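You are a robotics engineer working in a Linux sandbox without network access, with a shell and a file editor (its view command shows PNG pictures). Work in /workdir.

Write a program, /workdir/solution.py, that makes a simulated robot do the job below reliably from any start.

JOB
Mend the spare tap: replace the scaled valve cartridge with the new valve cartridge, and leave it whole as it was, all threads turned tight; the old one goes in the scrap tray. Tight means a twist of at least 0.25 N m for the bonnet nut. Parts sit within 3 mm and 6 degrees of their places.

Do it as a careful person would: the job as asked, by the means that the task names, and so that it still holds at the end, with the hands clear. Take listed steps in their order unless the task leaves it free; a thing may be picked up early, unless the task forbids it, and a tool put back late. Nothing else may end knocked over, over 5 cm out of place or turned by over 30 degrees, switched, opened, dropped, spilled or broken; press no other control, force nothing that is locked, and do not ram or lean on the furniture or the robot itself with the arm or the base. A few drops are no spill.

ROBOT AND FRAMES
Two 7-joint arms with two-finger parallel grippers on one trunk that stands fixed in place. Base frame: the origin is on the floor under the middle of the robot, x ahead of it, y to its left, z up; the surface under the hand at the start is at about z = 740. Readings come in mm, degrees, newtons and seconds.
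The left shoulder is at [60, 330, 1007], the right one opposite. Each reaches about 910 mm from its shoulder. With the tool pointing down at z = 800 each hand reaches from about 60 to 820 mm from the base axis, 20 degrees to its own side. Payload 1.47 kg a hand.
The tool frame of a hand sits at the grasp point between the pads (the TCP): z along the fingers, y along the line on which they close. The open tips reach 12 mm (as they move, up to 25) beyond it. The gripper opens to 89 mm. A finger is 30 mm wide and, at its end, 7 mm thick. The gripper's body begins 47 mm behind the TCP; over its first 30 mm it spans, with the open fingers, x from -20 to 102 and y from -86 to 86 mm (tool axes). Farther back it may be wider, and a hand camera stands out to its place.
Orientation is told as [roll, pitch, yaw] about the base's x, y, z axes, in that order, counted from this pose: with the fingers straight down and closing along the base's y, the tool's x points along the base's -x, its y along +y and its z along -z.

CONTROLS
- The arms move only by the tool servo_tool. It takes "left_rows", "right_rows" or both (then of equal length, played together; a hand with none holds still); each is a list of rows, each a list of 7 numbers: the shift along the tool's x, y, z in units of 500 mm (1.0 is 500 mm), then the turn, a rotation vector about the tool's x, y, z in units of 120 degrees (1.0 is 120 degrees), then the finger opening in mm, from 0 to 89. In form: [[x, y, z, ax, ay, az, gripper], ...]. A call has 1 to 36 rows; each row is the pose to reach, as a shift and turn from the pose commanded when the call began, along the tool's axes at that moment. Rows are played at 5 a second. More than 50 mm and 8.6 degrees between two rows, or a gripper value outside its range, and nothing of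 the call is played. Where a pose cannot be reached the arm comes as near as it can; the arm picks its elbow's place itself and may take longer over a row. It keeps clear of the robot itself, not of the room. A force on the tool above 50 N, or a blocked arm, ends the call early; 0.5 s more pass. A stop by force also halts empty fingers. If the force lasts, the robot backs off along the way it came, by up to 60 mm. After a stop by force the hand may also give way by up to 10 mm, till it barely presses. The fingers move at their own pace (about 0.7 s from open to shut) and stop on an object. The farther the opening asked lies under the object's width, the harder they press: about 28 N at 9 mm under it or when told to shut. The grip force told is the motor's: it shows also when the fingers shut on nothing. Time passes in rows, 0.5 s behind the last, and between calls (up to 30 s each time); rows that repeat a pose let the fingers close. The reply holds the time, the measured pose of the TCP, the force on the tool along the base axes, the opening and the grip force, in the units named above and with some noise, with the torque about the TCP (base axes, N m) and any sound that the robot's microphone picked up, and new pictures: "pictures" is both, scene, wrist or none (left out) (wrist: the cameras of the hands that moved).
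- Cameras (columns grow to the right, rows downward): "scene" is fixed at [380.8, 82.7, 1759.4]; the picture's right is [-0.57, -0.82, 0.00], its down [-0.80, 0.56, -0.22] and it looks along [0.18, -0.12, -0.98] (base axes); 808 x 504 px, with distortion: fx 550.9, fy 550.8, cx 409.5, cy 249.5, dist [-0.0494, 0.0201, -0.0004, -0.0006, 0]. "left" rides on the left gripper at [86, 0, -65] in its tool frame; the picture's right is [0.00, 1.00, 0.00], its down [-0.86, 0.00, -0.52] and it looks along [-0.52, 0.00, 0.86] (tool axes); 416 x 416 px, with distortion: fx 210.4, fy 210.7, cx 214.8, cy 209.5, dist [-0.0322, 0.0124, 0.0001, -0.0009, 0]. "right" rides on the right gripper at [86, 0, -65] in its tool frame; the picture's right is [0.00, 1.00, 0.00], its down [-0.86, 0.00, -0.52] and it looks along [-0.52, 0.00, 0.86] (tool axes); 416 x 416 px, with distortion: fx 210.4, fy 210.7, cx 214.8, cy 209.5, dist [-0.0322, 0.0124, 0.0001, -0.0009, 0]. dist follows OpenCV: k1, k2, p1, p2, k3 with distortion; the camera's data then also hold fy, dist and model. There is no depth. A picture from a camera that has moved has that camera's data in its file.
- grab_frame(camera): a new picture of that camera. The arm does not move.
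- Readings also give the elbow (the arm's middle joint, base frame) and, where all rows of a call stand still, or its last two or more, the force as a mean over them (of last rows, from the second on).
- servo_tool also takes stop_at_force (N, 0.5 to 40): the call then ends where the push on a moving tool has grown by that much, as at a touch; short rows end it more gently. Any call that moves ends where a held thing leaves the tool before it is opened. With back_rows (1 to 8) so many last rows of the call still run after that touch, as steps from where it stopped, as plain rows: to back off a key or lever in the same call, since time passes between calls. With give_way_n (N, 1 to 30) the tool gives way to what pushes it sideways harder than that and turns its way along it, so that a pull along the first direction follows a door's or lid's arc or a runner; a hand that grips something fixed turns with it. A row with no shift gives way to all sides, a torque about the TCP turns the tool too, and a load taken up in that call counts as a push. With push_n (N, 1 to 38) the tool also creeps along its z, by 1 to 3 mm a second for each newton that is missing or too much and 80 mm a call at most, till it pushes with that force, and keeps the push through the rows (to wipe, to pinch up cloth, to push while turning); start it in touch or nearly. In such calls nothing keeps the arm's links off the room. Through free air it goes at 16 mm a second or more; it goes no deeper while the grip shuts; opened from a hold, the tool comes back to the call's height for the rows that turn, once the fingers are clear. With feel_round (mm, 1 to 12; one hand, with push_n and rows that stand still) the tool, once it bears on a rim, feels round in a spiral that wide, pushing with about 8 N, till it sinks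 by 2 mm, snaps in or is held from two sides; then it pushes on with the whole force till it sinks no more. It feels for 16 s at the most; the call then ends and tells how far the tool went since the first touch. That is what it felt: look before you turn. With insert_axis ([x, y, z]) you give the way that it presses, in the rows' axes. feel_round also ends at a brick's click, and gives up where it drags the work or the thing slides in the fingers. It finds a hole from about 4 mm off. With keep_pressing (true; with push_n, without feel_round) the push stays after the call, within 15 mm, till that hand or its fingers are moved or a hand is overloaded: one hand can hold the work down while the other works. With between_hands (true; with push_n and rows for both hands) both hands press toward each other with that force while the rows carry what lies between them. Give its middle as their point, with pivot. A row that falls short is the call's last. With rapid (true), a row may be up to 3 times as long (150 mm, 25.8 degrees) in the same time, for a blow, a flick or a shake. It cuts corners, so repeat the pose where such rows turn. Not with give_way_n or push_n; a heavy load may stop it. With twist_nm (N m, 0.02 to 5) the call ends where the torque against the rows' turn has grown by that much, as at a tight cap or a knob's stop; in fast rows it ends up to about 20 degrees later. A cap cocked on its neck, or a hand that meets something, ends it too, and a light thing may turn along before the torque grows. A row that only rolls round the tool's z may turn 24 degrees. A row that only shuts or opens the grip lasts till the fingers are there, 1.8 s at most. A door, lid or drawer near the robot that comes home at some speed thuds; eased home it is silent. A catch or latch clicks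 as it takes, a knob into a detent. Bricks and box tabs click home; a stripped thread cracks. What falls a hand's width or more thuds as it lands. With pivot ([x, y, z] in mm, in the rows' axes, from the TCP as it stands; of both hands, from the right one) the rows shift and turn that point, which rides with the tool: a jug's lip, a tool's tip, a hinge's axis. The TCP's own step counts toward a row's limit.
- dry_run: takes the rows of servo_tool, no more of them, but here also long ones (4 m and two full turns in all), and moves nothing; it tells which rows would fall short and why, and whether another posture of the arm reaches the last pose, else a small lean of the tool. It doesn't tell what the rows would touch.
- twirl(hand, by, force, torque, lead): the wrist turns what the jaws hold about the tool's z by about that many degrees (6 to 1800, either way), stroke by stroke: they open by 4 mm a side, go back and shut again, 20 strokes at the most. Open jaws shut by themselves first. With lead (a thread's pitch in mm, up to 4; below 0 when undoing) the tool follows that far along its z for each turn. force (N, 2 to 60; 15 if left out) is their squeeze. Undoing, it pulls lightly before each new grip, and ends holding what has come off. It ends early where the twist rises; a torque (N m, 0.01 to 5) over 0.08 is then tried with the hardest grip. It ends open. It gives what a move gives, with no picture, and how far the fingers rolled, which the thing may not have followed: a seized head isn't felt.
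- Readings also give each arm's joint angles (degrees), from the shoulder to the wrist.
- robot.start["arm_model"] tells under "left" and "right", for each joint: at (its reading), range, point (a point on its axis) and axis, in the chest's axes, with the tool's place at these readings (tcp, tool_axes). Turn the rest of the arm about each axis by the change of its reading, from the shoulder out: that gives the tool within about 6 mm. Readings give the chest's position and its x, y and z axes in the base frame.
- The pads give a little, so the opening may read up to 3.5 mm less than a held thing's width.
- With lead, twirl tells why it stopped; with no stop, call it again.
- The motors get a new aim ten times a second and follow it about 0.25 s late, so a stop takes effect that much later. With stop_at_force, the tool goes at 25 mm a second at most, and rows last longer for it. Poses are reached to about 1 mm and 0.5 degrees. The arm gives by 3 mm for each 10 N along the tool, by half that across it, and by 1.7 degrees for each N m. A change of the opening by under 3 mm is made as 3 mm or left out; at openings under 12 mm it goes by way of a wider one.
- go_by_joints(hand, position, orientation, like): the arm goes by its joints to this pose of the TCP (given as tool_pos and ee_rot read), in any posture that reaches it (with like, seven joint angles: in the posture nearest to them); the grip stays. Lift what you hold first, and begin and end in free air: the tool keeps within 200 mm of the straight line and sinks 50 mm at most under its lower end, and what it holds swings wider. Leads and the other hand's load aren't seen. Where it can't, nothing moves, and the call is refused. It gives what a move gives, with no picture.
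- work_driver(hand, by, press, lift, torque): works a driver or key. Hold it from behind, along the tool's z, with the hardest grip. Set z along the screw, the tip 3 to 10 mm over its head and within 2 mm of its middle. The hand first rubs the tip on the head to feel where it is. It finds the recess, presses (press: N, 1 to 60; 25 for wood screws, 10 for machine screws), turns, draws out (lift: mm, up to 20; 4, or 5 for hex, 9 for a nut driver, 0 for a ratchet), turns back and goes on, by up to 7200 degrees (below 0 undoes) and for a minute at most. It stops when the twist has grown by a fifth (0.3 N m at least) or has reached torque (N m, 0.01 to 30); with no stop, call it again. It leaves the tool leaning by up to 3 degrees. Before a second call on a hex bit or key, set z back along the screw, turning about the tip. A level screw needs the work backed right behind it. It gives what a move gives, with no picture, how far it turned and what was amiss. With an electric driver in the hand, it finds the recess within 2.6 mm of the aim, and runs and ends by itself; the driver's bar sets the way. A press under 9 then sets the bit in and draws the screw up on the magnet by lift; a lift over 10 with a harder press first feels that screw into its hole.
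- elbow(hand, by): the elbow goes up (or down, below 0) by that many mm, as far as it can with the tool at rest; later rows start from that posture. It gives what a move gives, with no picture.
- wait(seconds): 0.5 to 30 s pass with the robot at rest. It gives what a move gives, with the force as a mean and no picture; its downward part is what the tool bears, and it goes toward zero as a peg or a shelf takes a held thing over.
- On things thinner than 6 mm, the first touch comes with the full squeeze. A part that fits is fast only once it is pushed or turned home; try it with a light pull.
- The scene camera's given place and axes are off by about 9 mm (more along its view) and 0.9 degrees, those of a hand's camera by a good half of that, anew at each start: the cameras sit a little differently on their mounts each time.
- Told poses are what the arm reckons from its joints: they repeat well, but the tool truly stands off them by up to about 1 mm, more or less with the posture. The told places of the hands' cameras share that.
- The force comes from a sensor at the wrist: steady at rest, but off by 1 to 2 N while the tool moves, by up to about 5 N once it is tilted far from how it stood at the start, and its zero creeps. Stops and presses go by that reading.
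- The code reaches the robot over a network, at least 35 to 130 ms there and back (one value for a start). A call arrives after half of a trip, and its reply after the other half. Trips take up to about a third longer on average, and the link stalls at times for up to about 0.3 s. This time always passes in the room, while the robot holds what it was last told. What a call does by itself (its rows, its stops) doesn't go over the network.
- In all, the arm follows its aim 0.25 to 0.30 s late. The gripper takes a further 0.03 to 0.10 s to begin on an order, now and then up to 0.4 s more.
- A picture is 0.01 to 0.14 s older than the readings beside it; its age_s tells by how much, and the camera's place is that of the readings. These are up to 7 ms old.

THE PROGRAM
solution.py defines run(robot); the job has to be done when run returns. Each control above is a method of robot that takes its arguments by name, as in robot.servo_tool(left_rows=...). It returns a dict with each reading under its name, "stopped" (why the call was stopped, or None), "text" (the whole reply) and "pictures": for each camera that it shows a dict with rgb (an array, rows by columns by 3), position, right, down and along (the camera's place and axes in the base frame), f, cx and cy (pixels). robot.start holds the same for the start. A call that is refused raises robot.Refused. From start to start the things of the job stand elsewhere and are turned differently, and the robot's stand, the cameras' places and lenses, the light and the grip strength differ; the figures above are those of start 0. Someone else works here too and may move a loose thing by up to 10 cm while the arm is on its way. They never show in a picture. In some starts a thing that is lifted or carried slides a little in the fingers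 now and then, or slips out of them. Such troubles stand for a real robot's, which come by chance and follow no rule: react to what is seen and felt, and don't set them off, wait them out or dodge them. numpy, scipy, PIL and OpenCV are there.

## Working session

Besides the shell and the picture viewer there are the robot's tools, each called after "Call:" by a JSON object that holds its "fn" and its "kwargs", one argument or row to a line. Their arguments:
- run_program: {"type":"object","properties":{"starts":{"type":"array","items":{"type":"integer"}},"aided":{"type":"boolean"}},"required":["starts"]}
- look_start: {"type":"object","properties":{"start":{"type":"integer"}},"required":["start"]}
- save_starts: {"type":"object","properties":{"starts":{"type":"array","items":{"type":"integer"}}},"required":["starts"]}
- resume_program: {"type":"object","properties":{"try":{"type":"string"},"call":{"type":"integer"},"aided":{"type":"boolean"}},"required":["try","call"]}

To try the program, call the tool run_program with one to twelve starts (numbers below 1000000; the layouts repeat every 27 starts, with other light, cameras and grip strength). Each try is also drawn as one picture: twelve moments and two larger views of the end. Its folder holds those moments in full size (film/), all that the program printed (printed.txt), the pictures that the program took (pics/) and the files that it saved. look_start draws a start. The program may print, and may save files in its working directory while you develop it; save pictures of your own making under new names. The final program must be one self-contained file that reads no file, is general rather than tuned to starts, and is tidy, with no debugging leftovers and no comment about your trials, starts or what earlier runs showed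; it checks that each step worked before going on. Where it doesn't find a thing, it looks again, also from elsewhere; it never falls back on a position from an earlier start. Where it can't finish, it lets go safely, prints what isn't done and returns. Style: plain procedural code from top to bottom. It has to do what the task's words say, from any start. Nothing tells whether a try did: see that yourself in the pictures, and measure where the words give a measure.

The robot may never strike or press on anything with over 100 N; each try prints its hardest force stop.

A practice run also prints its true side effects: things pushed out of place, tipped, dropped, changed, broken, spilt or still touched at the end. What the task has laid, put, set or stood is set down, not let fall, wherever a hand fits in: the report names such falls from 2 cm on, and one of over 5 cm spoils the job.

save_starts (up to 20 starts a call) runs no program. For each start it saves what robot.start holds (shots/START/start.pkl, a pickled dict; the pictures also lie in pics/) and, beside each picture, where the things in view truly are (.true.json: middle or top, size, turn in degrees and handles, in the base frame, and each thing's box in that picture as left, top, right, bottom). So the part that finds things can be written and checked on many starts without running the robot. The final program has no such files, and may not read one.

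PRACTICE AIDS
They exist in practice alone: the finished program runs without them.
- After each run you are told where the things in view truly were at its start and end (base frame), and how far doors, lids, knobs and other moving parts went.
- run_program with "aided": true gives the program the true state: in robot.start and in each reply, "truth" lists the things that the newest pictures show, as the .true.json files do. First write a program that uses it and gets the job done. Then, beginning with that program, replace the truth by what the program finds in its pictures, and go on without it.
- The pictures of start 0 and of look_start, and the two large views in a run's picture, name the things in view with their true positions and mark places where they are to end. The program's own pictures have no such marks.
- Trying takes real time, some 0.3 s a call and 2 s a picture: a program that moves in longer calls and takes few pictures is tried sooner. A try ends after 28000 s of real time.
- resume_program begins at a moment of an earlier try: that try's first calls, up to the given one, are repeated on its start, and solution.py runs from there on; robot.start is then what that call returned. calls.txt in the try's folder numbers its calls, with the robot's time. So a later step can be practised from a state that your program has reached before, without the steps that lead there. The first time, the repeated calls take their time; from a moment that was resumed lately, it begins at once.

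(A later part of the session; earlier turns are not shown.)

Call:
{"fn": "run_program", "kwargs": {
  "starts": [0,4,7,8,13,14],
  "aided": true
}}

```text
start 0: the program ran to its end; ended at 1756 s after 914 calls; force stops 0; side effects: none; picture: runs/032_start0/film.png
truly, at the start (base frame, mm): spare tap middle [472.0, -13.0, 845.0], turned -128.0 degrees; new valve cartridge middle [593.0, -256.0, 772.0], turned 80.0 degrees; tap head middle [486.0, 15.0, 827.0], turned -128.0 degrees; scrap top [670.0, 215.0, 744.0], turned -70.0 degrees; spares tray middle [617.0, -291.0, 746.0], turned -100.0 degrees
truly, at the end (base frame, mm): spare tap middle [472.0, -12.0, 845.0], turned -128.0 degrees; bonnet nut middle [486.0, 15.0, 822.0], turned 97.0 degrees; tap head middle [486.0, 15.0, 827.0], turned 31.0 degrees; scaled valve cartridge middle [670.0, 216.0, 772.0], turned 169.0 degrees; scrap top [672.0, 215.0, 744.0], turned -70.0 degrees; red tea towel middle [636.0, 426.0, 762.0], its own corners [[676.0, 408.0, 741.0], [731.0, 338.0, 784.0], [576.0, 401.0, 741.0], [636.0, 543.0, 741.0]], 21% lying open; spares tray middle [617.0, -291.0, 746.0], turned -100.0 degrees; scrap tray middle [672.0, 215.0, 755.0], turned -70.0 degrees
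[#216] OK new visit_tap row 1 -> [10, -114, 13] tilt 90, 134 s
[#270] OK new leave_tap row 0 -> [370, 209, 13] tilt 90, 100 s
[#292] Setback: the new cartridge is not on the tap.
[#334] OK new visit_tap row 2 -> [35, -172, 13] tilt 90, 128 s
[#388] Setback: the bonnet nut is not on the tap.
[#459] OK nut visit_tap row 3, 193 s
[#480] Setback: the bonnet nut is not on the tap.
[#499] Setback: the fingers missed the bonnet nut.
[#545] Setback: the bonnet nut stands the other way up.
[#586] OK nut visit_tap row 3 -> [-232, -91, 20] tilt 89, 254 s
[#623] OK , 78 s
[#750] OK head visit_tap row 1 -> [-27, -111, 26] tilt 90, 142 s
[#776] OK , 44 s
[#798] Setback: the tap head is not on the tap.
[#875] OK head visit_tap row 2 -> [-79, -85, 26] tilt 90, 205 s

start 4: the program ran to its end; ended at 1718 s after 876 calls; force stops 0; side effects: st nut was dropped, not set down; picture: runs/032_start4/film.png
truly, at the start (base frame, mm): spare tap middle [615.0, -29.0, 845.0], turned -75.0 degrees; new valve cartridge middle [594.0, -271.0, 772.0], turned 77.0 degrees; tap head middle [601.0, -2.0, 827.0], turned -75.0 degrees; scrap top [689.0, 193.0, 744.0], turned -114.0 degrees; spares tray middle [616.0, -307.0, 746.0], turned -103.0 degrees
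truly, at the end (base frame, mm): spare tap middle [615.0, -29.0, 845.0], turned -75.0 degrees; new valve cartridge middle [601.0, -2.0, 820.0], turned -159.0 degrees; bonnet nut middle [601.0, -2.0, 822.0], turned -30.0 degrees; tap head middle [347.0, -96.0, 766.0], turned -42.0 degrees; scaled valve cartridge middle [686.0, 186.0, 772.0], turned -162.0 degrees; scrap top [689.0, 193.0, 744.0], turned -114.0 degrees; red tea towel middle [636.0, 426.0, 762.0], its own corners [[676.0, 408.0, 741.0], [731.0, 338.0, 784.0], [576.0, 401.0, 741.0], [636.0, 543.0, 741.0]], 21% lying open; spares tray middle [616.0, -307.0, 746.0], turned -103.0 degrees
[#209] OK new visit_tap row 1 -> [74, -138, 13] tilt 90, 118 s
[#229] Setback: the new cartridge is not on the tap.
[#286] OK new visit_tap row 2 -> [-32, -105, 12] tilt 90, 148 s
[#355] OK new visit_tap row 1 -> [81, -103, 13] tilt 90, 154 s
[#443] OK nut leave_tap row 1 -> [-24, -48, 30] tilt 0, 115 s
[#497] Setback: the bonnet nut stands the other way up.
[#538] OK nut visit_tap row 1 -> [4, -87, 19] tilt 90, 202 s
[#558] Setback: the bonnet nut is not on the tap.
[#610] OK nut visit_tap row 3 -> [60, -196, 14] tilt 180, 143 s
[#750] OK head leave_tap row 1 -> [-202, -109, 26] tilt 90, 159 s
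[#817] OK head visit_tap row 1 -> [-13, -235, 26] tilt 90, 142 s
[#838] Setback: the tap head is not on the tap.
[#873] LOST head visit_tap row 3 -> [27, -269, 26] tilt 90: no hand can take the tap head where it lies
[#873] Stopped: no hand can take the tap head where it lies. Not done: press the tap head on.

start 7: the program ran to its end; ended at 1147 s after 607 calls; force stops 0; side effects: none; picture: runs/032_start7/film.png
truly, at the start (base frame, mm): spare tap middle [560.0, -165.0, 845.0], turned -91.0 degrees; new valve cartridge middle [635.0, -423.0, 772.0], turned 95.0 degrees; tap head middle [554.0, -135.0, 827.0], turned -91.0 degrees; scrap top [770.0, 70.0, 744.0], turned -83.0 degrees; scrap tray middle [770.0, 70.0, 755.0], turned -83.0 degrees; red tea towel middle [686.0, 276.0, 762.0], its own corners [[726.0, 258.0, 741.0], [781.0, 189.0, 784.0], [626.0, 251.0, 741.0], [687.0, 393.0, 741.0]], 21% lying open
truly, at the end (base frame, mm): spare tap middle [560.0, -165.0, 845.0], turned -91.0 degrees; new valve cartridge middle [554.0, -135.0, 820.0], turned -101.0 degrees; bonnet nut middle [424.0, -70.0, 754.0], turned -94.0 degrees; tap head middle [382.0, -53.0, 769.0], turned -94.0 degrees; scaled valve cartridge middle [769.0, 64.0, 772.0], turned -89.0 degrees; scrap top [770.0, 70.0, 744.0], turned -83.0 degrees; spares tray middle [666.0, -450.0, 746.0], turned -85.0 degrees; red tea towel middle [686.0, 276.0, 762.0], its own corners [[726.0, 258.0, 741.0], [781.0, 189.0, 784.0], [626.0, 251.0, 741.0], [687.0, 393.0, 741.0]], 21% lying open
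[#181] Setback: the new cartridge is not on the tap.
[#227] OK new visit_tap row 3 -> [-3, -216, 13] tilt 90, 157 s
[#250] Setback: the new cartridge is not on the tap.
[#299] OK new visit_tap row 3 -> [100, -182, 13] tilt 90, 143 s
[#368] OK new visit_tap row 1 -> [-25, -270, 12] tilt 90, 143 s
[#449] OK nut visit_tap row 1 -> [-22, -60, 30] tilt 0, 92 s
[#471] Setback: the bonnet nut is not on the tap.
[#503] Setback: the fingers missed the bonnet nut.
[#519] Setback: the fingers missed the bonnet nut.
[#535] Setback: the fingers missed the bonnet nut.
[#552] Setback: the bonnet nut is not where it was.
[#569] Setback: the bonnet nut is not where it was.
[#586] Setback: the bonnet nut is not where it was.
[#603] Setback: the bonnet nut is not where it was.
[#603] LOST nut visit_tap row 2 -> [-64, -130, 14] tilt 0: it went wrong too often
[#603] Stopped: it went wrong too often. Not done: screw the bonnet nut on tight; press the tap head on.

start 8: the program ran to its end; ended at 488 s after 252 calls; force stops 0; side effects: none; picture: runs/032_start8/film.png
truly, at the start (base frame, mm): spare tap middle [644.0, -148.0, 845.0], turned -106.0 degrees; new valve cartridge middle [697.0, -380.0, 772.0], turned 84.0 degrees; tap head middle [646.0, -118.0, 827.0], turned -106.0 degrees; scrap top [729.0, 77.0, 744.0], turned -114.0 degrees
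truly, at the end (base frame, mm): spare tap middle [644.0, -148.0, 845.0], turned -106.0 degrees; new valve cartridge middle [512.0, -82.0, 753.0], turned 141.0 degrees; bonnet nut middle [440.0, -139.0, 754.0], turned -66.0 degrees; tap head middle [498.0, -38.0, 769.0], turned -106.0 degrees; scaled valve cartridge middle [708.0, 86.0, 772.0], turned 160.0 degrees; scrap top [729.0, 77.0, 744.0], turned -114.0 degrees; spares tray middle [723.0, -413.0, 746.0], turned -96.0 degrees; red tea towel middle [736.0, 326.0, 762.0], its own corners [[776.0, 308.0, 741.0], [831.0, 239.0, 784.0], [676.0, 301.0, 741.0], [737.0, 443.0, 741.0]], 21% lying open
[#229] OK new leave_tap row 0 -> [-124, 104, 12] tilt 90, 173 s
[#249] LOST new visit_tap row 1 -> [2, -139, 13] tilt 90: no hand can take the new cartridge where it lies
[#249] Stopped: no hand can take the new cartridge where it lies. Not done: put the new cartridge in; screw the bonnet nut on tight; press the tap head on.

start 13: the program ran to its end; ended at 1295 s after 646 calls; force stops 0; side effects: none; picture: runs/032_start13/film.png
truly, at the start (base frame, mm): spare tap middle [602.0, -74.0, 845.0], turned -95.0 degrees; new valve cartridge middle [677.0, -303.0, 772.0], turned 89.0 degrees; tap head middle [598.0, -44.0, 827.0], turned -95.0 degrees; scrap top [676.0, 165.0, 744.0], turned -65.0 degrees; scrap tray middle [676.0, 165.0, 755.0], turned -65.0 degrees; spares tray middle [706.0, -334.0, 746.0], turned -91.0 degrees
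truly, at the end (base frame, mm): spare tap middle [602.0, -75.0, 845.0], turned -94.0 degrees; new valve cartridge middle [598.0, -44.0, 820.0], turned -41.0 degrees; bonnet nut middle [547.0, 0.0, 770.0], turned 67.0 degrees; tap head middle [432.0, 0.0, 769.0], turned -94.0 degrees; scaled valve cartridge middle [674.0, 164.0, 772.0], turned 135.0 degrees; scrap top [676.0, 165.0, 744.0], turned -65.0 degrees; red tea towel middle [736.0, 376.0, 762.0], its own corners [[776.0, 358.0, 741.0], [831.0, 289.0, 784.0], [676.0, 351.0, 741.0], [736.0, 493.0, 741.0]], 21% lying open; spares tray middle [706.0, -334.0, 746.0], turned -91.0 degrees
[#101] Setback: the bonnet nut slipped out of the fingers.
[#205] Setback: the new cartridge is not on the tap.
[#267] OK new visit_tap row 2 -> [-59, -91, 13] tilt 90, 192 s
[#298] Setback: the new cartridge slipped out of the fingers.
[#348] OK new visit_tap row 1 -> [271, -213, 13] tilt 90, 182 s
[#407] OK , 124 s
[#485] Setback: the bonnet nut slipped out of the fingers.
[#585] OK nut visit_tap row 1 -> [-29, -124, 14] tilt 180, 328 s
[#643] LOST nut leave_tap row 1 -> [-39, -55, 30] tilt 0: the bonnet nut was not found
[#643] Stopped: the bonnet nut was not found. Not done: screw the bonnet nut on tight; press the tap head on.

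start 14: the program ran to its end; ended at 1122 s after 581 calls; force stops 0; side effects: st nut on the floor; picture: runs/032_start14/film.png
truly, at the start (base frame, mm): spare tap middle [672.0, -69.0, 845.0], turned -62.0 degrees; new valve cartridge middle [748.0, -316.0, 772.0], turned 83.0 degrees; tap head middle [653.0, -45.0, 827.0], turned -62.0 degrees; scrap top [773.0, 142.0, 744.0], turned -67.0 degrees
truly, at the end (base frame, mm): spare tap middle [672.0, -68.0, 845.0], turned -62.0 degrees; new valve cartridge middle [652.0, -45.0, 820.0], turned 10.0 degrees; bonnet nut middle [199.0, 173.0, 20.0], turned -96.0 degrees; tap head middle [374.0, -132.0, 769.0], turned -161.0 degrees; scaled valve cartridge middle [770.0, 142.0, 772.0], turned -25.0 degrees; scrap top [773.0, 142.0, 744.0], turned -67.0 degrees; red tea towel middle [786.0, 376.0, 762.0], its own corners [[826.0, 358.0, 741.0], [881.0, 289.0, 784.0], [726.0, 351.0, 741.0], [786.0, 493.0, 741.0]], 21% lying open; spares tray middle [774.0, -349.0, 746.0], turned -96.0 degrees
[#222] OK new visit_tap row 1 -> [154, -118, 13] tilt 90, 153 s
[#246] Setback: the new cartridge is not on the tap.
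[#299] OK new visit_tap row 3 -> [0, -116, 13] tilt 90, 146 s
[#320] Setback: the new cartridge is not on the tap.
[#373] OK new visit_tap row 3 -> [3, -138, 13] tilt 90, 148 s
[#424] Setback: the bonnet nut is not on the tap.
[#456] Setback: the fingers missed the bonnet nut.
[#505] OK nut visit_tap row 2 -> [104, -219, 19] tilt 90, 217 s
[#527] Setback: the bonnet nut is not on the tap.
[#579] LOST nut visit_tap row 3 -> [-403, -304, -720] tilt 90: the bonnet nut was not found
[#579] Stopped: the bonnet nut was not found. Not done: screw the bonnet nut on tight; press the tap head on.
```

```bash
cd /workdir; ls; ls dev; ls runs | tail -30; wc -l dev/p*.py; cat dev/build.sh
```

```text
dev
pics
runs
shots
solution.py
start0
view
a1.py
a2.py
build.sh
cam.py
e1.py
e10.py
e11.py
e12.py
e2.py
e3.py
e4.py
e5.py
e6.py
e7.py
e8.py
e9.py
ed.py
g1.py
g2.py
g3.py
g4.py
g5.py
hf.py
hooks.py
hooks_cycle.py
hooks_drop.py
hooks_near.py
hooks_slide.py
hooks_twist.py
lib.py
main.py
mont.py
p1_old.py
p1_see.py
p2_move.py
p3_job.py
rv.py
sc.py
seg.sh
show.sh
st.py
t1.py
t2.py
t3.py
t4.py
t5.py
t6.py
t7.py
truth.py
x1.py
025_start23
025_start25
025_start5
025_start9
026_start22
027_start22
028_start25
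029_start9
030_start11
030_start17
030_start22
030_start6
031_start100
031_start101
031_start102
031_start103
031_start104
031_start105
031_start106
031_start107
031_start108
031_start109
031_start110
031_start111
032_start0
032_start13
032_start14
032_start4
032_start7
032_start8
  251 dev/p1_old.py
  254 dev/p1_see.py
  414 dev/p2_move.py
  551 dev/p3_job.py
 1470 total
#!/bin/bash
cd /workdir; cat dev/p1_see.py dev/p2_move.py dev/p3_job.py > dev/main.py
cat dev/main.py "$@" > solution.py; python3 -c "import ast;ast.parse(open('/workdir/solution.py').read())"
```

```bash
cd /workdir; cat dev/p1_see.py
```

```text
"""Mend the spare tap: head off, nut off, old cartridge to scrap, new cartridge, nut and head on.

Lengths are in mm, angles in degrees, places in the base frame. A hand's pose is
(point, yaw, tilt); with a positive tilt the fingers lean toward the camera's side.
A thing's pose is (middle, frame); a part's frame has its z toward the part's top.
"""
import itertools

import cv2
import numpy as np
from scipy.spatial.transform import Rotation

TABLE = 740.0
UP = np.array([0.0, 0.0, 1.0])
CAMERA_PLACE = np.array([86.3, 0.0, -64.8])
CAMERA_AXES = np.array([[0, 1, 0], [-0.856, 0, -0.517], [-0.517, 0, 0.856]]).T

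# The middle of the tap's plate, from the tap's axis: x runs toward the spout.
PLATE_MIDDLE = np.array([30.0, 5.0, 0.0])
# half: half of the length and width; top: height of the rim; floor: height of what bears things.
OBLONGS = {'plate': dict(half=np.array([85.0, 68]), top=TABLE + 12, floor=TABLE + 12),
           'tray': dict(half=np.array([60.0, 75]), top=TABLE + 30, floor=TABLE + 4),
           'spares': dict(half=np.array([112.5, 135]), top=TABLE + 12, floor=TABLE + 4)}

# seat: height of the part's middle in the tap; hold: how far above its middle it is gripped;
# drums: (radius, from, to) along its axis; rings: (radius, height) of circles on its ends.
# engaged: how near to its seat it goes without force.
PARTS = {
    'head': dict(radius=25.5, length=58, seat=TABLE + 87, engaged=12, hold=10, opening=72,
                 drums=[(25.5, -29, 26)], rings=[(10.7, 29), (24, 29), (21, -29)]),
    'nut': dict(radius=20, length=29, seat=TABLE + 81.5, engaged=6, hold=11, opening=60,
                drums=[(19.7, -14.5, 14.5)], rings=[(4.6, 14.5), (16, -14.5)]),
    'old': dict(radius=12.5, length=56, seat=TABLE + 80, engaged=4, hold=21, opening=50,
                drums=[(12.3, -28, 11), (3.6, 18, 28)], rings=[]),
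    'new': dict(radius=12.5, length=56, seat=TABLE + 80, engaged=4, hold=21, opening=50,
                drums=[(12.3, -28, 11), (3.6, 18, 28)], rings=[]),
}
# Colours as (log red/green, log blue/green).
COLOURS = {'head': (-0.4, 0.5), 'nut': (0.24, -0.96), 'old': (0.06, -0.21), 'new': (-0.57, 0.55),
           'plate': (-0.25, 0.24), 'tray': (0.82, -0.04), 'spares': (-0.16, 0.06),
           'mat': (-0.36, -0.11), 'wood': (0.16, -0.28)}
LABELS = {'head': 'tap head', 'nut': 'bonnet nut', 'old': 'old cartridge', 'new': 'new cartridge',
          'plate': 'tap', 'tray': 'scrap tray'}
# The least score of a fit that counts as seeing the thing, and the score that leaves no doubt.
SEEN = {'head': 0.5, 'nut': 0.95, 'old': 0.65, 'new': 1.0, 'plate': 1.0, 'tray': 1.1, 'spares': 1.0, 'pads': 0.65}
SURE = 1.15

SHOULDERS = {'left': np.array([60.0, 330, 1007]), 'right': np.array([60.0, -330, 1007])}
HOMES = {'left': (np.array([550.0, 450, 1090]), -60), 'right': (np.array([550.0, -450, 1090]), 60)}
OTHER = {'left': 'right', 'right': 'left'}
BENCH = np.array([620.0, -80, TABLE])
HOVER = TABLE + 160
STAND_OFF = (-40, -115)
LIFT = 70        # a hand goes sideways only this high over where it grips or lets go
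FINGER_TIP = 25
TIPPING = -30    # a grip with this tilt tips a part up by a quarter turn when the tilt goes to 60
SLACK = 15
PITCH = 1.5
TIGHT = 0.35

readings = {}    # the robot's latest readings
state = {}       # the robot, the grips, the cameras' places, the map of the bench
things = {}      # name: (middle, frame) of the tap's plate, the trays and each part lying loose
held = {}        # hand: (name, offset and frame in the tool's frame, width)
mounted = set()  # the parts that are on the tap
fallen = set()   # the parts that have fallen and have not been set down since
missing = {}     # name: where it was last known to be


class Setback(Exception):
    """Something went wrong that another attempt may mend."""


class Failure(Exception):
    """The job can't be finished."""


# ---------------------------------------------------------------- geometry

def turned(axis, angle):
    return Rotation.from_rotvec(np.asarray(axis, float) * angle, degrees=True).as_matrix()


def tool_frame(yaw, tilt=0.0, roll=0.0):
    return Rotation.from_euler('xyz', [roll, tilt, yaw], degrees=True).as_matrix() @ np.diag([-1.0, 1, -1])


def toward(angle):
    return np.array([np.cos(np.radians(angle)), np.sin(np.radians(angle)), 0.0])


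def bearing(vector):
    return np.degrees(np.arctan2(vector[1], vector[0]))


def at_height(point, z):
    return np.array([point[0], point[1], z], float)


def apart(a, b):
    return np.hypot(a[0] - b[0], a[1] - b[1])


def steps(span, step):
    count = int(np.ceil(span / step - 1e-6))
    return np.arange(-count, count + 1) * step


def lattice(*ticks):
    return np.stack(np.meshgrid(*ticks, indexing='ij'), -1).astype(float)


# ---------------------------------------------------------------- pictures

def prepare(picture, place, axes, fixed=False):
    """A picture with its camera's pose, its colours and its edge tensors at two blurs."""
    logs = np.log(picture['rgb'].astype(np.float32) + 12)
    slopes = {}
    for blur in (0.7, 2.0):
        soft = cv2.GaussianBlur(logs, (0, 0), blur) * (blur + 0.7) / 8
        dx, dy = cv2.Sobel(soft, -1, 1, 0), cv2.Sobel(soft, -1, 0, 1)
        slopes[blur] = np.dstack([(dx * dx).sum(2), (dx * dy).sum(2), (dy * dy).sum(2)])
    logs = cv2.GaussianBlur(logs, (0, 0), 1.0)
    return dict(picture, place=np.asarray(place, float), axes=axes, fixed=fixed, logs=logs, slopes=slopes,
                tint=logs[..., [0, 2]] - logs[..., 1:2], likeness={}, unhidden=np.ones(logs.shape[:2], np.float32))


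def project(view, points):
    local = ((points - view['place']) @ view['axes']).astype(np.float32)
    depth = np.maximum(local[..., 2], 1)
    x, y = local[..., 0] / depth, local[..., 1] / depth
    k1, k2, p1, p2, k3 = map(float, view.get('dist', np.zeros(5)))
    r2 = np.minimum(x * x + y * y, 3)
    bend = 1 + r2 * (k1 + r2 * (k2 + r2 * k3))
    column = (x * bend + 2 * p1 * x * y + p2 * (r2 + 2 * x * x)) * view['f'] + view['cx']
    row = (y * bend + p1 * (r2 + 2 * y * y) + 2 * p2 * x * y) * view.get('fy', view['f']) + view['cy']
    return np.stack([column, row], -1).astype(np.float32)


def sample(image, pixels):
    return cv2.remap(image, pixels.astype(np.float32), None, cv2.INTER_LINEAR)


def likeness(view, name):
    """How near each pixel is to a thing's colour, from 0 to 1."""
    if name not in view['likeness']:
        gap = np.linalg.norm(view['tint'] - np.float32(COLOURS[name]), axis=2)
        view['likeness'][name] = np.clip(1.2 - gap / (0.5 if name in ('head', 'nut', 'new') else 0.3), 0, 1)
    return view['likeness'][name]


def arc(radius, z, start, end):
    angles = np.linspace(start, end, 3 + int(abs(end - start) * np.sqrt(radius)))
    return np.stack([radius * np.cos(angles), radius * np.sin(angles), np.full_like(angles, z)], 1)


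def oblong(middle, half):
    corners = np.array([[1, 1, 0], [-1, 1, 0], [-1, -1, 0], [1, -1, 0], [1, 1, 0]]) * [*half, 0] + middle
    return [np.linspace(a, b, 3 + int(np.linalg.norm(b - a) / 8)) for a, b in zip(corners, corners[1:])]


def outline(name, eye):
    """A thing's edges as seen from eye, in its own frame: those that bound its colour, and others."""
    if name in OBLONGS:
        label = oblong([30, -47.5, 0], [31.5, 8.5]) if name == 'plate' else []
        return oblong(np.zeros(3), OBLONGS[name]['half']), label
    if name == 'pads':
        return [], [line for y in (-44.5, 44.5) for line in (np.linspace([-15, y, 9], [-15, y, -15], 12),
                                                             np.linspace([-13, y, 11], [11, y, 11], 12))]
    part, facing = PARTS[name], np.arctan2(eye[1], eye[0])
    border, marks = [], []
    for radius, low, high in part['drums']:
        lines = border if name != 'head' and not border else marks
        half = np.arccos(min(1.0, radius / max(np.hypot(eye[0], eye[1]), 1e-6)))
        for z, seen in ((low, eye[2] < low), (high, eye[2] > high)):
            if seen:
                lines.append(arc(radius, z, facing + half, facing + 2 * np.pi - half))
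            if half > 0 and (radius > 5 or z > low):
                (marks if seen else lines).append(arc(radius, z, facing - half, facing + half))
        if half > 0:
            for side in (facing - half, facing + half):
                lines.append(np.linspace(arc(radius, low, side, side)[0], arc(radius, high, side, side)[0],
                                         2 + int((high - low) / 4)))
    for radius, z in part['rings']:
        if eye[2] / z > 1.5:
            (border if name == 'head' and radius < 12 else marks).append(arc(radius, z, 0, 2 * np.pi))
    if name == 'nut' and np.hypot(eye[0], eye[1]) < -0.45 * eye[2]:
        marks.append(arc(4.6, 12, 0, 2 * np.pi))
    return border, marks


def shown_mean(values, weight):
    """The mean over the points that show, scaled down if they are few."""
    return (values * weight).sum(1) / np.maximum(weight.sum(1), 0.6 * weight.shape[1])


def rate(view, name, middles, frame, blur):
    """How well a thing at each of these places suits the picture's edges and colours, from 0 to 2."""
    anchor = middles.mean(0)
    border, marks = outline(name, frame.T @ (view['place'] - anchor))
    starts, ends = (np.concatenate([line[cut] for line in border + marks]) @ frame.T
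                    for cut in (np.s_[:-1], np.s_[1:]))
    along = project(view, anchor + ends) - project(view, anchor + starts)
    tx, ty = (along / (np.linalg.norm(along, axis=1, keepdims=True) + 1e-6)).T
    pixels = project(view, middles[:, None] + (starts + ends) / 2)
    xx, xy, yy = np.moveaxis(sample(view['slopes'][blur], pixels), 2, 0)
    across = np.abs(xx * ty * ty - 2 * xy * tx * ty + yy * tx * tx)
    edge = np.maximum(np.sqrt(across) - np.sqrt(np.abs(xx + yy - across)), 0)
    weight = sample(view['unhidden'], pixels) if name in OBLONGS else np.ones_like(edge)
    score = shown_mean(edge / (edge + 0.06), weight)
    count = sum(len(line) - 1 for line in border)
    if count:
        rim, normal = pixels[:, :count], np.stack([-ty, tx], 1)[:count]
        outward = np.sign(((rim[0] - rim[0].mean(0)) * normal).sum(1, keepdims=True)) * normal
        outward *= (3.5 if name in PARTS else 8) * view['f'] / np.linalg.norm(view['place'] - anchor)
        like = likeness(view, name)
        score += shown_mean(sample(like, rim - outward) - sample(like, rim + outward), weight[:, :count])
    if name == 'new':
        stem = project(view, middles[:, None] + np.outer([19, 22, 25], frame[:, 2]))
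        score += 0.25 * sample(likeness(view, 'nut'), stem).mean(1)
    return score


def fit(views, name, middle, frame, spans, turn=0.0, about=UP, axes=np.eye(3)):
    """The best (score, middle, frame) within spans along axes and within turn round about."""
    step = 2.5 * np.linalg.norm(views[0]['place'] - middle) / views[0]['f']
    swing = np.degrees(step / (22 if name in PARTS else 75))
    for blur in (2.0, 2.0, 0.7, 0.7, 0.7):
        middles = middle + lattice(*(steps(span, step) for span in spans)).reshape(-1, 3) @ axes.T
        frames = [turned(about, angle) @ frame for angle in steps(turn, swing)]
        scores = np.mean([[rate(view, name, middles, each, blur) for each in frames] for view in views], 0)
        which, where = np.unravel_index(scores.argmax(), scores.shape)
        middle, frame = middles[where], frames[which]
        spans, turn = np.minimum(spans, step), min(turn, swing)
        step, swing = step / 2, swing / 2
    return float(scores.max()), middle, frame


def peaks(values, points, count, gap):
    """The points of the highest values, at least gap apart."""
    values, found = values.copy(), []
    while len(found) < count and values.max() > 0:
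        found.append(points[np.unravel_index(values.argmax(), values.shape)])
        values[np.linalg.norm(points - found[-1], axis=-1) < gap] = 0
    return found


def patches(view, name, around, span, count):
    """Where a thing's colour shows within span of around, if its middle is at that height."""
    size = PARTS[name]['radius'] / 2 if name in PARTS else 40
    points = lattice(steps(span, 4), steps(span, 4), [0])[:, :, 0] + around
    like = sample(likeness(view, name), project(view, points + UP * (29 if name == 'head' else 0)))
    like = cv2.GaussianBlur(like, (0, 0), size / 4) - cv2.GaussianBlur(like, (0, 0), size * 0.6)
    return peaks(like - 0.03, points, count, size * 3)
```

```bash
cd /workdir; cat dev/p2_move.py
```

```text
# ---------------------------------------------------------------- the arms

def call(control, **arguments):
    reply = getattr(state['robot'], control)(**arguments)
    readings.update(reply)
    return reply


def arm_bearing(hand, point):
    return bearing(point - SHOULDERS[hand])


def wrist_turn(hand, point, yaw):
    """The wrist's turn: 180 with the camera away from the shoulder, its stops near 0 and 360."""
    return (yaw - arm_bearing(hand, point)) % 360


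def pose(hand):
    point = np.array(readings[hand + '_tool_pos'], float)
    _, tilt, yaw = readings[hand + '_ee_rot']
    return point, arm_bearing(hand, point) + wrist_turn(hand, point, yaw), tilt


def hand_frame(hand):
    roll, tilt, yaw = readings[hand + '_ee_rot']
    return tool_frame(yaw, tilt, roll)


def height(hand):
    return readings[hand + '_tool_pos'][2]


def force(hand):
    return np.array(readings[hand + '_contact_force'], float)


def spare_reach(hand, points, yaw, tilt):
    """How far the arm is from being stretched at these poses; below 0 it can't be there."""
    fingers = tool_frame(yaw, tilt)[:, 2]
    back = SHOULDERS[hand] - (points - 247 * fingers)
    sideways = back - (back @ fingers)[..., None] * fingers
    span = np.linalg.norm(back - 76 * sideways / np.linalg.norm(sideways, axis=-1, keepdims=True), axis=-1)
    return np.minimum(643 - span, span - 250)


def play(hand, rows, **options):
    """Plays rows of (point, frame, opening), and notices if a held part has been lost."""
    point, frame = pose(hand)[0], hand_frame(hand)
    table = np.array([[*frame.T @ (goal - point) / 500,
                       *Rotation.from_matrix(frame.T @ axes).as_rotvec(degrees=True) / 120, opening]
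                      for goal, axes, opening in rows])
    reply = call('servo_tool', **{hand + '_rows': table.tolist()}, **options)
    state['opening'][hand] = rows[-1][2]
    if hand in held and readings[hand + '_width'] < held[hand][3] - 8:
        name = held.pop(hand)[0]
        if apart(pose(hand)[0], tap_point()) < 20:
            mounted.add(name)
        else:
            missing[name] = pose(hand)[0]
            fallen.add(name)
        raise Setback(f'the {LABELS[name]} slipped out of the fingers')
    return reply


def set_opening(hand, opening):
    if abs(state['opening'][hand] - opening) > 1:
        play(hand, [(pose(hand)[0], hand_frame(hand), opening)])


def nudge(hand, shift, turn=0.0, pace=40.0, **options):
    """Shifts the hand's aim, by at most pace in a row, and turns it about the vertical."""
    point, frame, shift = pose(hand)[0], hand_frame(hand), np.asarray(shift, float)
    count = max(1, int(np.ceil(np.linalg.norm(shift) / pace)))
    rows = [(point + shift * k / count, turned(UP, turn * k / count) @ frame, state['opening'][hand])
            for k in range(1, count + 1)]
    return play(hand, rows + rows[-1:], **options)


def yield_sideways(hand, rise=0.0):
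    """A small step up or down that also gives way to sideways forces."""
    return nudge(hand, at_height(np.clip(0.25 * (force(hand) - state['tare']), -1.5, 1.5), rise))


def lower(hand, z):
    """Goes slowly straight down to z, or until a touch is felt twice at the same height."""
    for _ in range(6):
        before = height(hand)
        stopped = nudge(hand, UP * max(z - before, -80), pace=2.5, stop_at_force=3.5)['stopped']
        if before - height(hand) < 1 if stopped else before - z < 80:
            break


def between(start, goal):
    """Poses on the straight way from start to goal, one for each row."""
    count = max(1, int(np.ceil(max(np.linalg.norm(goal[0] - start[0]) / 40,
                                   (abs(goal[1] - start[1]) + abs(goal[2] - start[2])) / 7.5))))
    return [tuple(a + (b - a) * k / count for a, b in zip(start, goal)) for k in range(1, count + 1)]


def move(hand, point, yaw, tilt=0.0, within=5.0):
    """Goes straight to a pose through free air."""
    goal = (point, arm_bearing(hand, point) + wrist_turn(hand, point, yaw), tilt)
    for _ in range(5):
        way = between(pose(hand), goal)[:20]
        reply = play(hand, [(p, tool_frame(y, t), state['opening'][hand]) for p, y, t in way])
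        if reply['stopped']:
            raise Setback(f'the {hand} hand met something')
        off = np.linalg.norm(pose(hand)[0] - point)
        askew = Rotation.from_matrix(hand_frame(hand).T @ tool_frame(yaw, tilt)).magnitude()
        if off < within and np.degrees(askew) < max(within / 2, 0.4):
            return
    if off > 5 or np.degrees(askew) > 3:
        raise Setback(f'the {hand} hand fell short of its goal')


# ---------------------------------------------------------------- keeping clear

def tap_yaw():
    return bearing(things['plate'][1][:, 0])


def tap_point(x=0.0, y=0.0, z=HOVER):
    middle, frame = things['plate']
    return at_height(middle + frame @ (state['axis'] + [x, y, 0]), z)


def tap_balls():
    """Balls (x, y, z, radius) that cover the tap's body and spout."""
    local = [(0, 0, z, 28) for z in (25, 50, 70, 90)] + [(x, 0, 30, 16) for x in (40, 60, 80)]
    local += [(80, y, z, 9) for y, low in ((0, 50), (70, 150)) for z in range(low, 171, 15)]
    local += [(80, 35 - 35 * np.cos(a), 170 + 35 * np.sin(a), 9) for a in np.linspace(0, np.pi, 9)]
    return np.array([[*tap_point(x, y, TABLE + z), radius] for x, y, z, radius in local])


def obstacles(skip=None):
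    """Balls that cover the tap, the rims of its plate and of the trays, and the loose parts."""
    balls = list(tap_balls()) if 'plate' in things else [[*BENCH - 500 * UP, 0]]
    for name, (middle, frame) in things.items():
        if name in OBLONGS:
            rim = np.concatenate(oblong(-2 * UP, OBLONGS[name]['half'] - 2))
            balls += [[*middle + frame @ point, 2] for point in rim]
        elif name != skip:
            end = frame[:, 2] * max(PARTS[name]['length'] / 2 - 0.7 * PARTS[name]['radius'], 0)
            balls += [[*middle + end * side, PARTS[name]['radius'] * 1.1] for side in (-1, 0, 1)]
    return np.array(balls)


def hand_boxes(opening, load=None):
    """Boxes (middle, half size) in the tool's frame that cover the hand and what it holds."""
    side = opening / 2
    boxes = [([0, 0, 7], [16, side + 8, 18]), ([0, 0, -22], [18, side + 25, 13]), ([0, 0, -58], [20, side + 46, 23]),
             ([0, 0, -104], [40, 55, 57]), ([-49, 0, -103], [11, 40, 25]), ([74, 0, -70], [36, 30, 26]),
             ([0, 0, -230], [55, 55, 70])]
    if load:
        part, along = PARTS[load[0]], np.abs(load[2][:, 2])
        boxes.append((load[1], along * part['length'] / 2 + np.sqrt(np.abs(1 - along ** 2)) * part['radius']))
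    return np.array(boxes, float)


def clearance(points, yaw, tilt, boxes, balls):
    """The least gap between the hand at each of these points and the obstacles."""
    local = (balls[:, :3] - np.asarray(points)[..., None, :]) @ tool_frame(yaw, tilt)
    outside = np.maximum(np.abs(local[..., None, :] - boxes[:, 0]) - boxes[:, 1], 0)
    return (np.linalg.norm(outside, axis=-1).min(-1) - balls[:, 3]).min(-1)


def travel(hand, point, yaw, tilt=0.0):
    """Goes to a pose by the shortest way that keeps clear, after the other hand has withdrawn."""
    if state['busy'] == OTHER[hand]:
        rest(OTHER[hand])
    state['busy'] = hand
    start, goal = pose(hand), (point, arm_bearing(hand, point) + wrist_turn(hand, point, yaw), tilt)
    boxes, balls = hand_boxes(readings[hand + '_width'], held.get(hand)), obstacles()
    routes = [[goal]]
    top = max(start[0][2], point[2])
    for z in sorted({top, max(top, HOVER), max(top, TABLE + 290)}):
        halfway = (start[0] + point) / 2
        vias = [halfway] + [halfway + far * toward(angle) for far in (70, 140, 220) for angle in range(0, 360, 45)]
        for via in vias:
            up, over = (at_height(start[0], z), *start[1:]), (at_height(point, z), *goal[1:])
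            for turn_by in (start, goal):
                middle = (at_height(via, z), *turn_by[1:])
                routes += [[middle, goal], [up, middle, over, goal]]

    def length(route):
        return sum(np.linalg.norm(b[0] - a[0]) + 10 for a, b in zip([start] + route, route))

    def gap(route):
        poses = [each for a, b in zip([start] + route, route) for each in between(a, b)]
        for each in poses[:-1]:
            if spare_reach(hand, *each) < 0 or not 12 < each[1] - arm_bearing(hand, each[0]) < 348:
                return -99
        return min(clearance(*each, boxes, balls) for each in poses)

    wanted = min(25, clearance(*start, boxes, balls) - 2, clearance(*goal, boxes, balls) - 2)
    routes.sort(key=length)
    route = next((each for each in routes if gap(each) >= wanted), None) or max(routes, key=gap)
    if gap(route) < min(wanted, 5):
        raise Setback(f'no clear way for the {hand} hand')
    for each in route:
        if len(between(pose(hand), each)) > 1 or np.linalg.norm(pose(hand)[0] - each[0]) > 2:
            move(hand, *each)


def take_home_posture(hand):
    point, yaw = HOMES[hand]
    side = 1 if hand == 'right' else -1
    like = [side * arm_bearing(hand, point), 10, 0, 85, 0, 85, side * (180 - wrist_turn(hand, point, yaw))]
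    call('go_by_joints', hand=hand, position=point.tolist(), orientation=[0, 0, yaw], like=list(map(float, like)))


def rest(hand):
    """Withdraws a hand to its place high at the side."""
    if state['busy'] == hand:
        travel(hand, *HOMES[hand])
        state['busy'] = None
        take_home_posture(hand)


# ---------------------------------------------------------------- finding things

def look(camera):
    picture = call('grab_frame', camera=camera)['pictures'][camera]
    if camera == 'scene':
        axes = np.stack([picture[key] for key in ('right', 'down', 'along')], 1)
        return prepare(picture, picture['position'], axes, fixed=True)
    point, frame = pose(camera)[0], hand_frame(camera)
    view = prepare(picture, point + frame @ state['lens'][camera], frame @ CAMERA_AXES)
    boxes = hand_boxes(readings[camera + '_width'], held.get(camera))
    for middle, half in (*boxes[:3], *boxes[7:]):
        corners = point + (middle + half * lattice(*[(-1, 1)] * 3).reshape(-1, 3)) @ frame.T
        cv2.fillConvexPoly(view['unhidden'], cv2.convexHull(project(view, corners).astype(np.int32)), 0)
    return view


def calibrate(hand):
    """Learns where a hand's camera truly sits from how it shows the open finger pads."""
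    set_opening(hand, 89)
    point, yaw = HOMES[hand]
    for turn in (0, 0.5, 1):
        if turn:
            travel(hand, point, yaw * (1 + turn))
        frame = hand_frame(hand)
        view = look(hand)
        score, seen, _ = fit([view], 'pads', pose(hand)[0], frame, [13, 13, 13], axes=frame)
        if score > SEEN['pads']:
            state['lens'][hand] = CAMERA_PLACE - frame.T @ (seen - pose(hand)[0])
            view['place'] = pose(hand)[0] + frame @ state['lens'][hand]
            return view
    raise Failure(f'the {hand} camera does not show the fingers')


def overviews():
    """Pictures of the whole bench, from one place after another."""
    for hand in HOMES:
        rest(hand)
    yield look('scene')
    for hand, y in (('right', -40), ('right', -340), ('left', 240)):
        travel(hand, np.array([560.0, y, TABLE + 340]), 180, 30)
        yield look(hand)


def search(view, name, around=BENCH, span=520):
    """The best fit of the plate, a tray or the new cartridge in its holder, among the patches of its colour."""
    if name in OBLONGS:
        places = patches(view, name, at_height(around, OBLONGS[name]['top']), span, 4)
        fits = [fit([view], name, place, np.eye(3), [55, 55, 0], 180 if name == 'plate' else 90) for place in places]
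    else:
        standing = at_height(around, OBLONGS['spares']['floor'] + PARTS[name]['length'] / 2)
        places = [place for place in patches(view, name, standing, span, 4) if apart(place, things['plate'][0]) > 90]
        fits = [fit([view], name, place, np.eye(3), [15, 15, 0]) for place in places]
    return max(fits, key=lambda found: found[0], default=(0, None, None))


def find_on_bench(name, views=()):
    for view in itertools.chain(views, overviews()):
        score, middle, frame = search(view, name)
        if score > SEEN[name]:
            things[name] = middle, frame
            missing.pop(name, None)
            return view
    raise Failure(f'the {LABELS[name]} was not found')


def find_tap(views=()):
    """Finds the tap's plate; while the head is on, it tells which end of the plate is which."""
    view = find_on_bench('plate', views)
    if 'head' in mounted:
        middle, frame = things['plate']
        things['plate'] = middle, max((frame, turned(UP, 180) @ frame), key=lambda each: fit(
            [view], 'head', at_height(middle - each @ PLATE_MIDDLE, PARTS['head']['seat']), np.eye(3), [8, 8, 0])[0])


def map_bench(views):
    """For a lattice of spots: how deep each lies within the mat and within the bare bench top."""
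    spots = lattice(np.arange(200, 900, 5), np.arange(-600, 600, 5), [TABLE])[:, :, 0]

    def depth(*names):
        seen = np.max([sample(likeness(view, name), project(view, spots)) for view in views for name in names], 0)
        mask = cv2.morphologyEx((seen > 0.65).astype(np.uint8), cv2.MORPH_CLOSE, np.ones((3, 3), np.uint8))
        return 5 * cv2.distanceTransform(np.pad(mask, 1), cv2.DIST_L2, 5)[1:-1:4, 1:-1:4].ravel()

    state['bench'] = spots[::4, ::4].reshape(-1, 3), depth('mat'), depth('mat', 'wood')


def lies_in(name, point, margin=0.0):
    """Whether a point is over the plate or a tray, by a margin from its rim."""
    middle, frame = things[name]
    return bool((np.abs((frame.T @ (point - middle))[:2]) < OBLONGS[name]['half'] - margin).all())


def floor_at(point):
    return next((OBLONGS[name]['floor'] for name in OBLONGS if name in things and lies_in(name, point)), TABLE)


def viewpoint(hand, target, distance, unlike=None):
    """A pose with the target well in the camera's view, turned away from the yaw unlike."""
    boxes, balls = hand_boxes(89), obstacles()
    options = []
    for tilt, extra, turn in itertools.product((0, 30), (0, 70, 150), range(45, 316, 30)):
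        yaw = arm_bearing(hand, target) + turn
        sight = CAMERA_PLACE + (distance + extra) * np.array([-0.4, 0, 0.92])
        point = target - tool_frame(yaw, tilt) @ sight
        if spare_reach(hand, point, yaw, tilt) > 0 and 30 < wrist_turn(hand, point, yaw) < 330 \
                and clearance(point, yaw, tilt, boxes, balls) > 25:
            swing = abs(turn - 180) / 4 if unlike is None else 2 * abs(abs((yaw - unlike + 180) % 360 - 180) - 120)
            options.append((extra + 2 * tilt + swing, (point, yaw, tilt)))
    return min(options, key=lambda option: option[0], default=(0, None))[1]


def view_of(target, distance, count=1):
    """Up to count pictures of a place from different sides, by whichever hand gets there."""
    for hand in sorted(HOMES, key=lambda each: apart(SHOULDERS[each], target) - 150 * (each == state['busy'])):
        views, place = [], viewpoint(hand, target, distance)
        while place and len(views) < count:
            set_opening(hand, 89)
            travel(hand, *place)
            views.append(look(hand))
            place = viewpoint(hand, target, distance, place[1])
        if views:
            return views
    return []


def study(views, name, place, span):
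    """The best fit of a part near a place: standing, lying or upside down, but not within the tap."""
    part, floor, tap = PARTS[name], floor_at(place), tap_balls()
    ways = [(part['length'] / 2, np.eye(3), 0)]
    ways += [(part['radius'], turned(UP, angle) @ turned([0, 1, 0], 90), 45) for angle in (0, 90, 180, 270)]
    if name in ('head', 'nut'):
        ways.append((part['length'] / 2, turned([0, 1, 0], 180), 0))
    fits = [fit(views, name, at_height(place, floor + z), frame, [span, span, 0], turn) for z, frame, turn in ways]
    fits = [found for found in fits if (np.linalg.norm(tap[:, :3] - found[1], axis=1) > tap[:, 3]).all()]
    return max(fits, key=lambda found: found[0], default=(0, place, None))


def changes(view, before):
    """Places where the bench differs between two pictures of the fixed camera."""
    gap = view['logs'] - before['logs']
    gap = np.linalg.norm(gap - np.median(gap, (0, 1)), axis=2)
    points = lattice(steps(330, 4), steps(560, 4), [18])[:, :, 0] + BENCH
    return peaks(cv2.GaussianBlur(sample(gap, project(view, points)), (0, 0), 3) - 0.08, points, 10, 50)


def parts_near(point, distance):
    return [name for name in PARTS if name in things and apart(things[name][0], point) < distance]


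def measure_trays(point):
    """Takes a close look at the trays that are near a point."""
    for name, around in (('tray', things['tray'][0]), ('spares', state['spares'])):
        if apart(point, around) < np.hypot(*OBLONGS[name]['half']) + 70 and (name == 'tray' or name not in things):
            for view in view_of(around, 330):
                found = fit([view], name, at_height(around, OBLONGS[name]['top']), np.eye(3), [60, 60, 0], 90)
                if found[0] > SEEN[name]:
                    things[name] = found[1:]


def sightings(view, name, tried):
    """Close looks at the places of an overview where a missing part may be, the likeliest first."""
    changed = changes(view, state['first view']) if view['fixed'] else []
    guesses = [study([view], name, place, 25) for place in patches(view, name, BENCH + 20 * UP, 520, 3) + changed]
    doubts = [0.4 * len(parts_near(place, 35)) + apart(place, missing[name]) / 2000 - score
              for score, place, _ in guesses]
    found = []
    for index in np.argsort(doubts)[:5 if view['fixed'] else 2]:
        place = guesses[index][1]
        views = view_of(place, 200, 2) if all(apart(place, each) > 30 for each in tried) else []
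        if not views:
            continue
        tried.append(place)
        score, middle, _ = study(views, name, place, 45)
        least = SEEN[name] if any(apart(middle, each) < 35 for each in changed) else 1.0
        if score > (SURE if parts_near(middle, 30) else least):
            found.append((score, middle, views))
        if score > SURE:
            break
    return found


def locate(name):
    """Finds a part that has been moved or has fallen, and how it lies."""
    tried = []
    found = next(filter(None, (sightings(view, name, tried) for view in overviews())), None)
    if found is None:
        raise Failure(f'the {LABELS[name]} was not found')
    _, place, views = max(found, key=lambda sighting: sighting[0])
    for other in parts_near(place, PARTS[name]['radius'] + 12):
        missing[other] = things.pop(other)[0]
    measure_trays(place)
    things[name] = study(views, name, place, 25)[1:]
    del missing[name]
```

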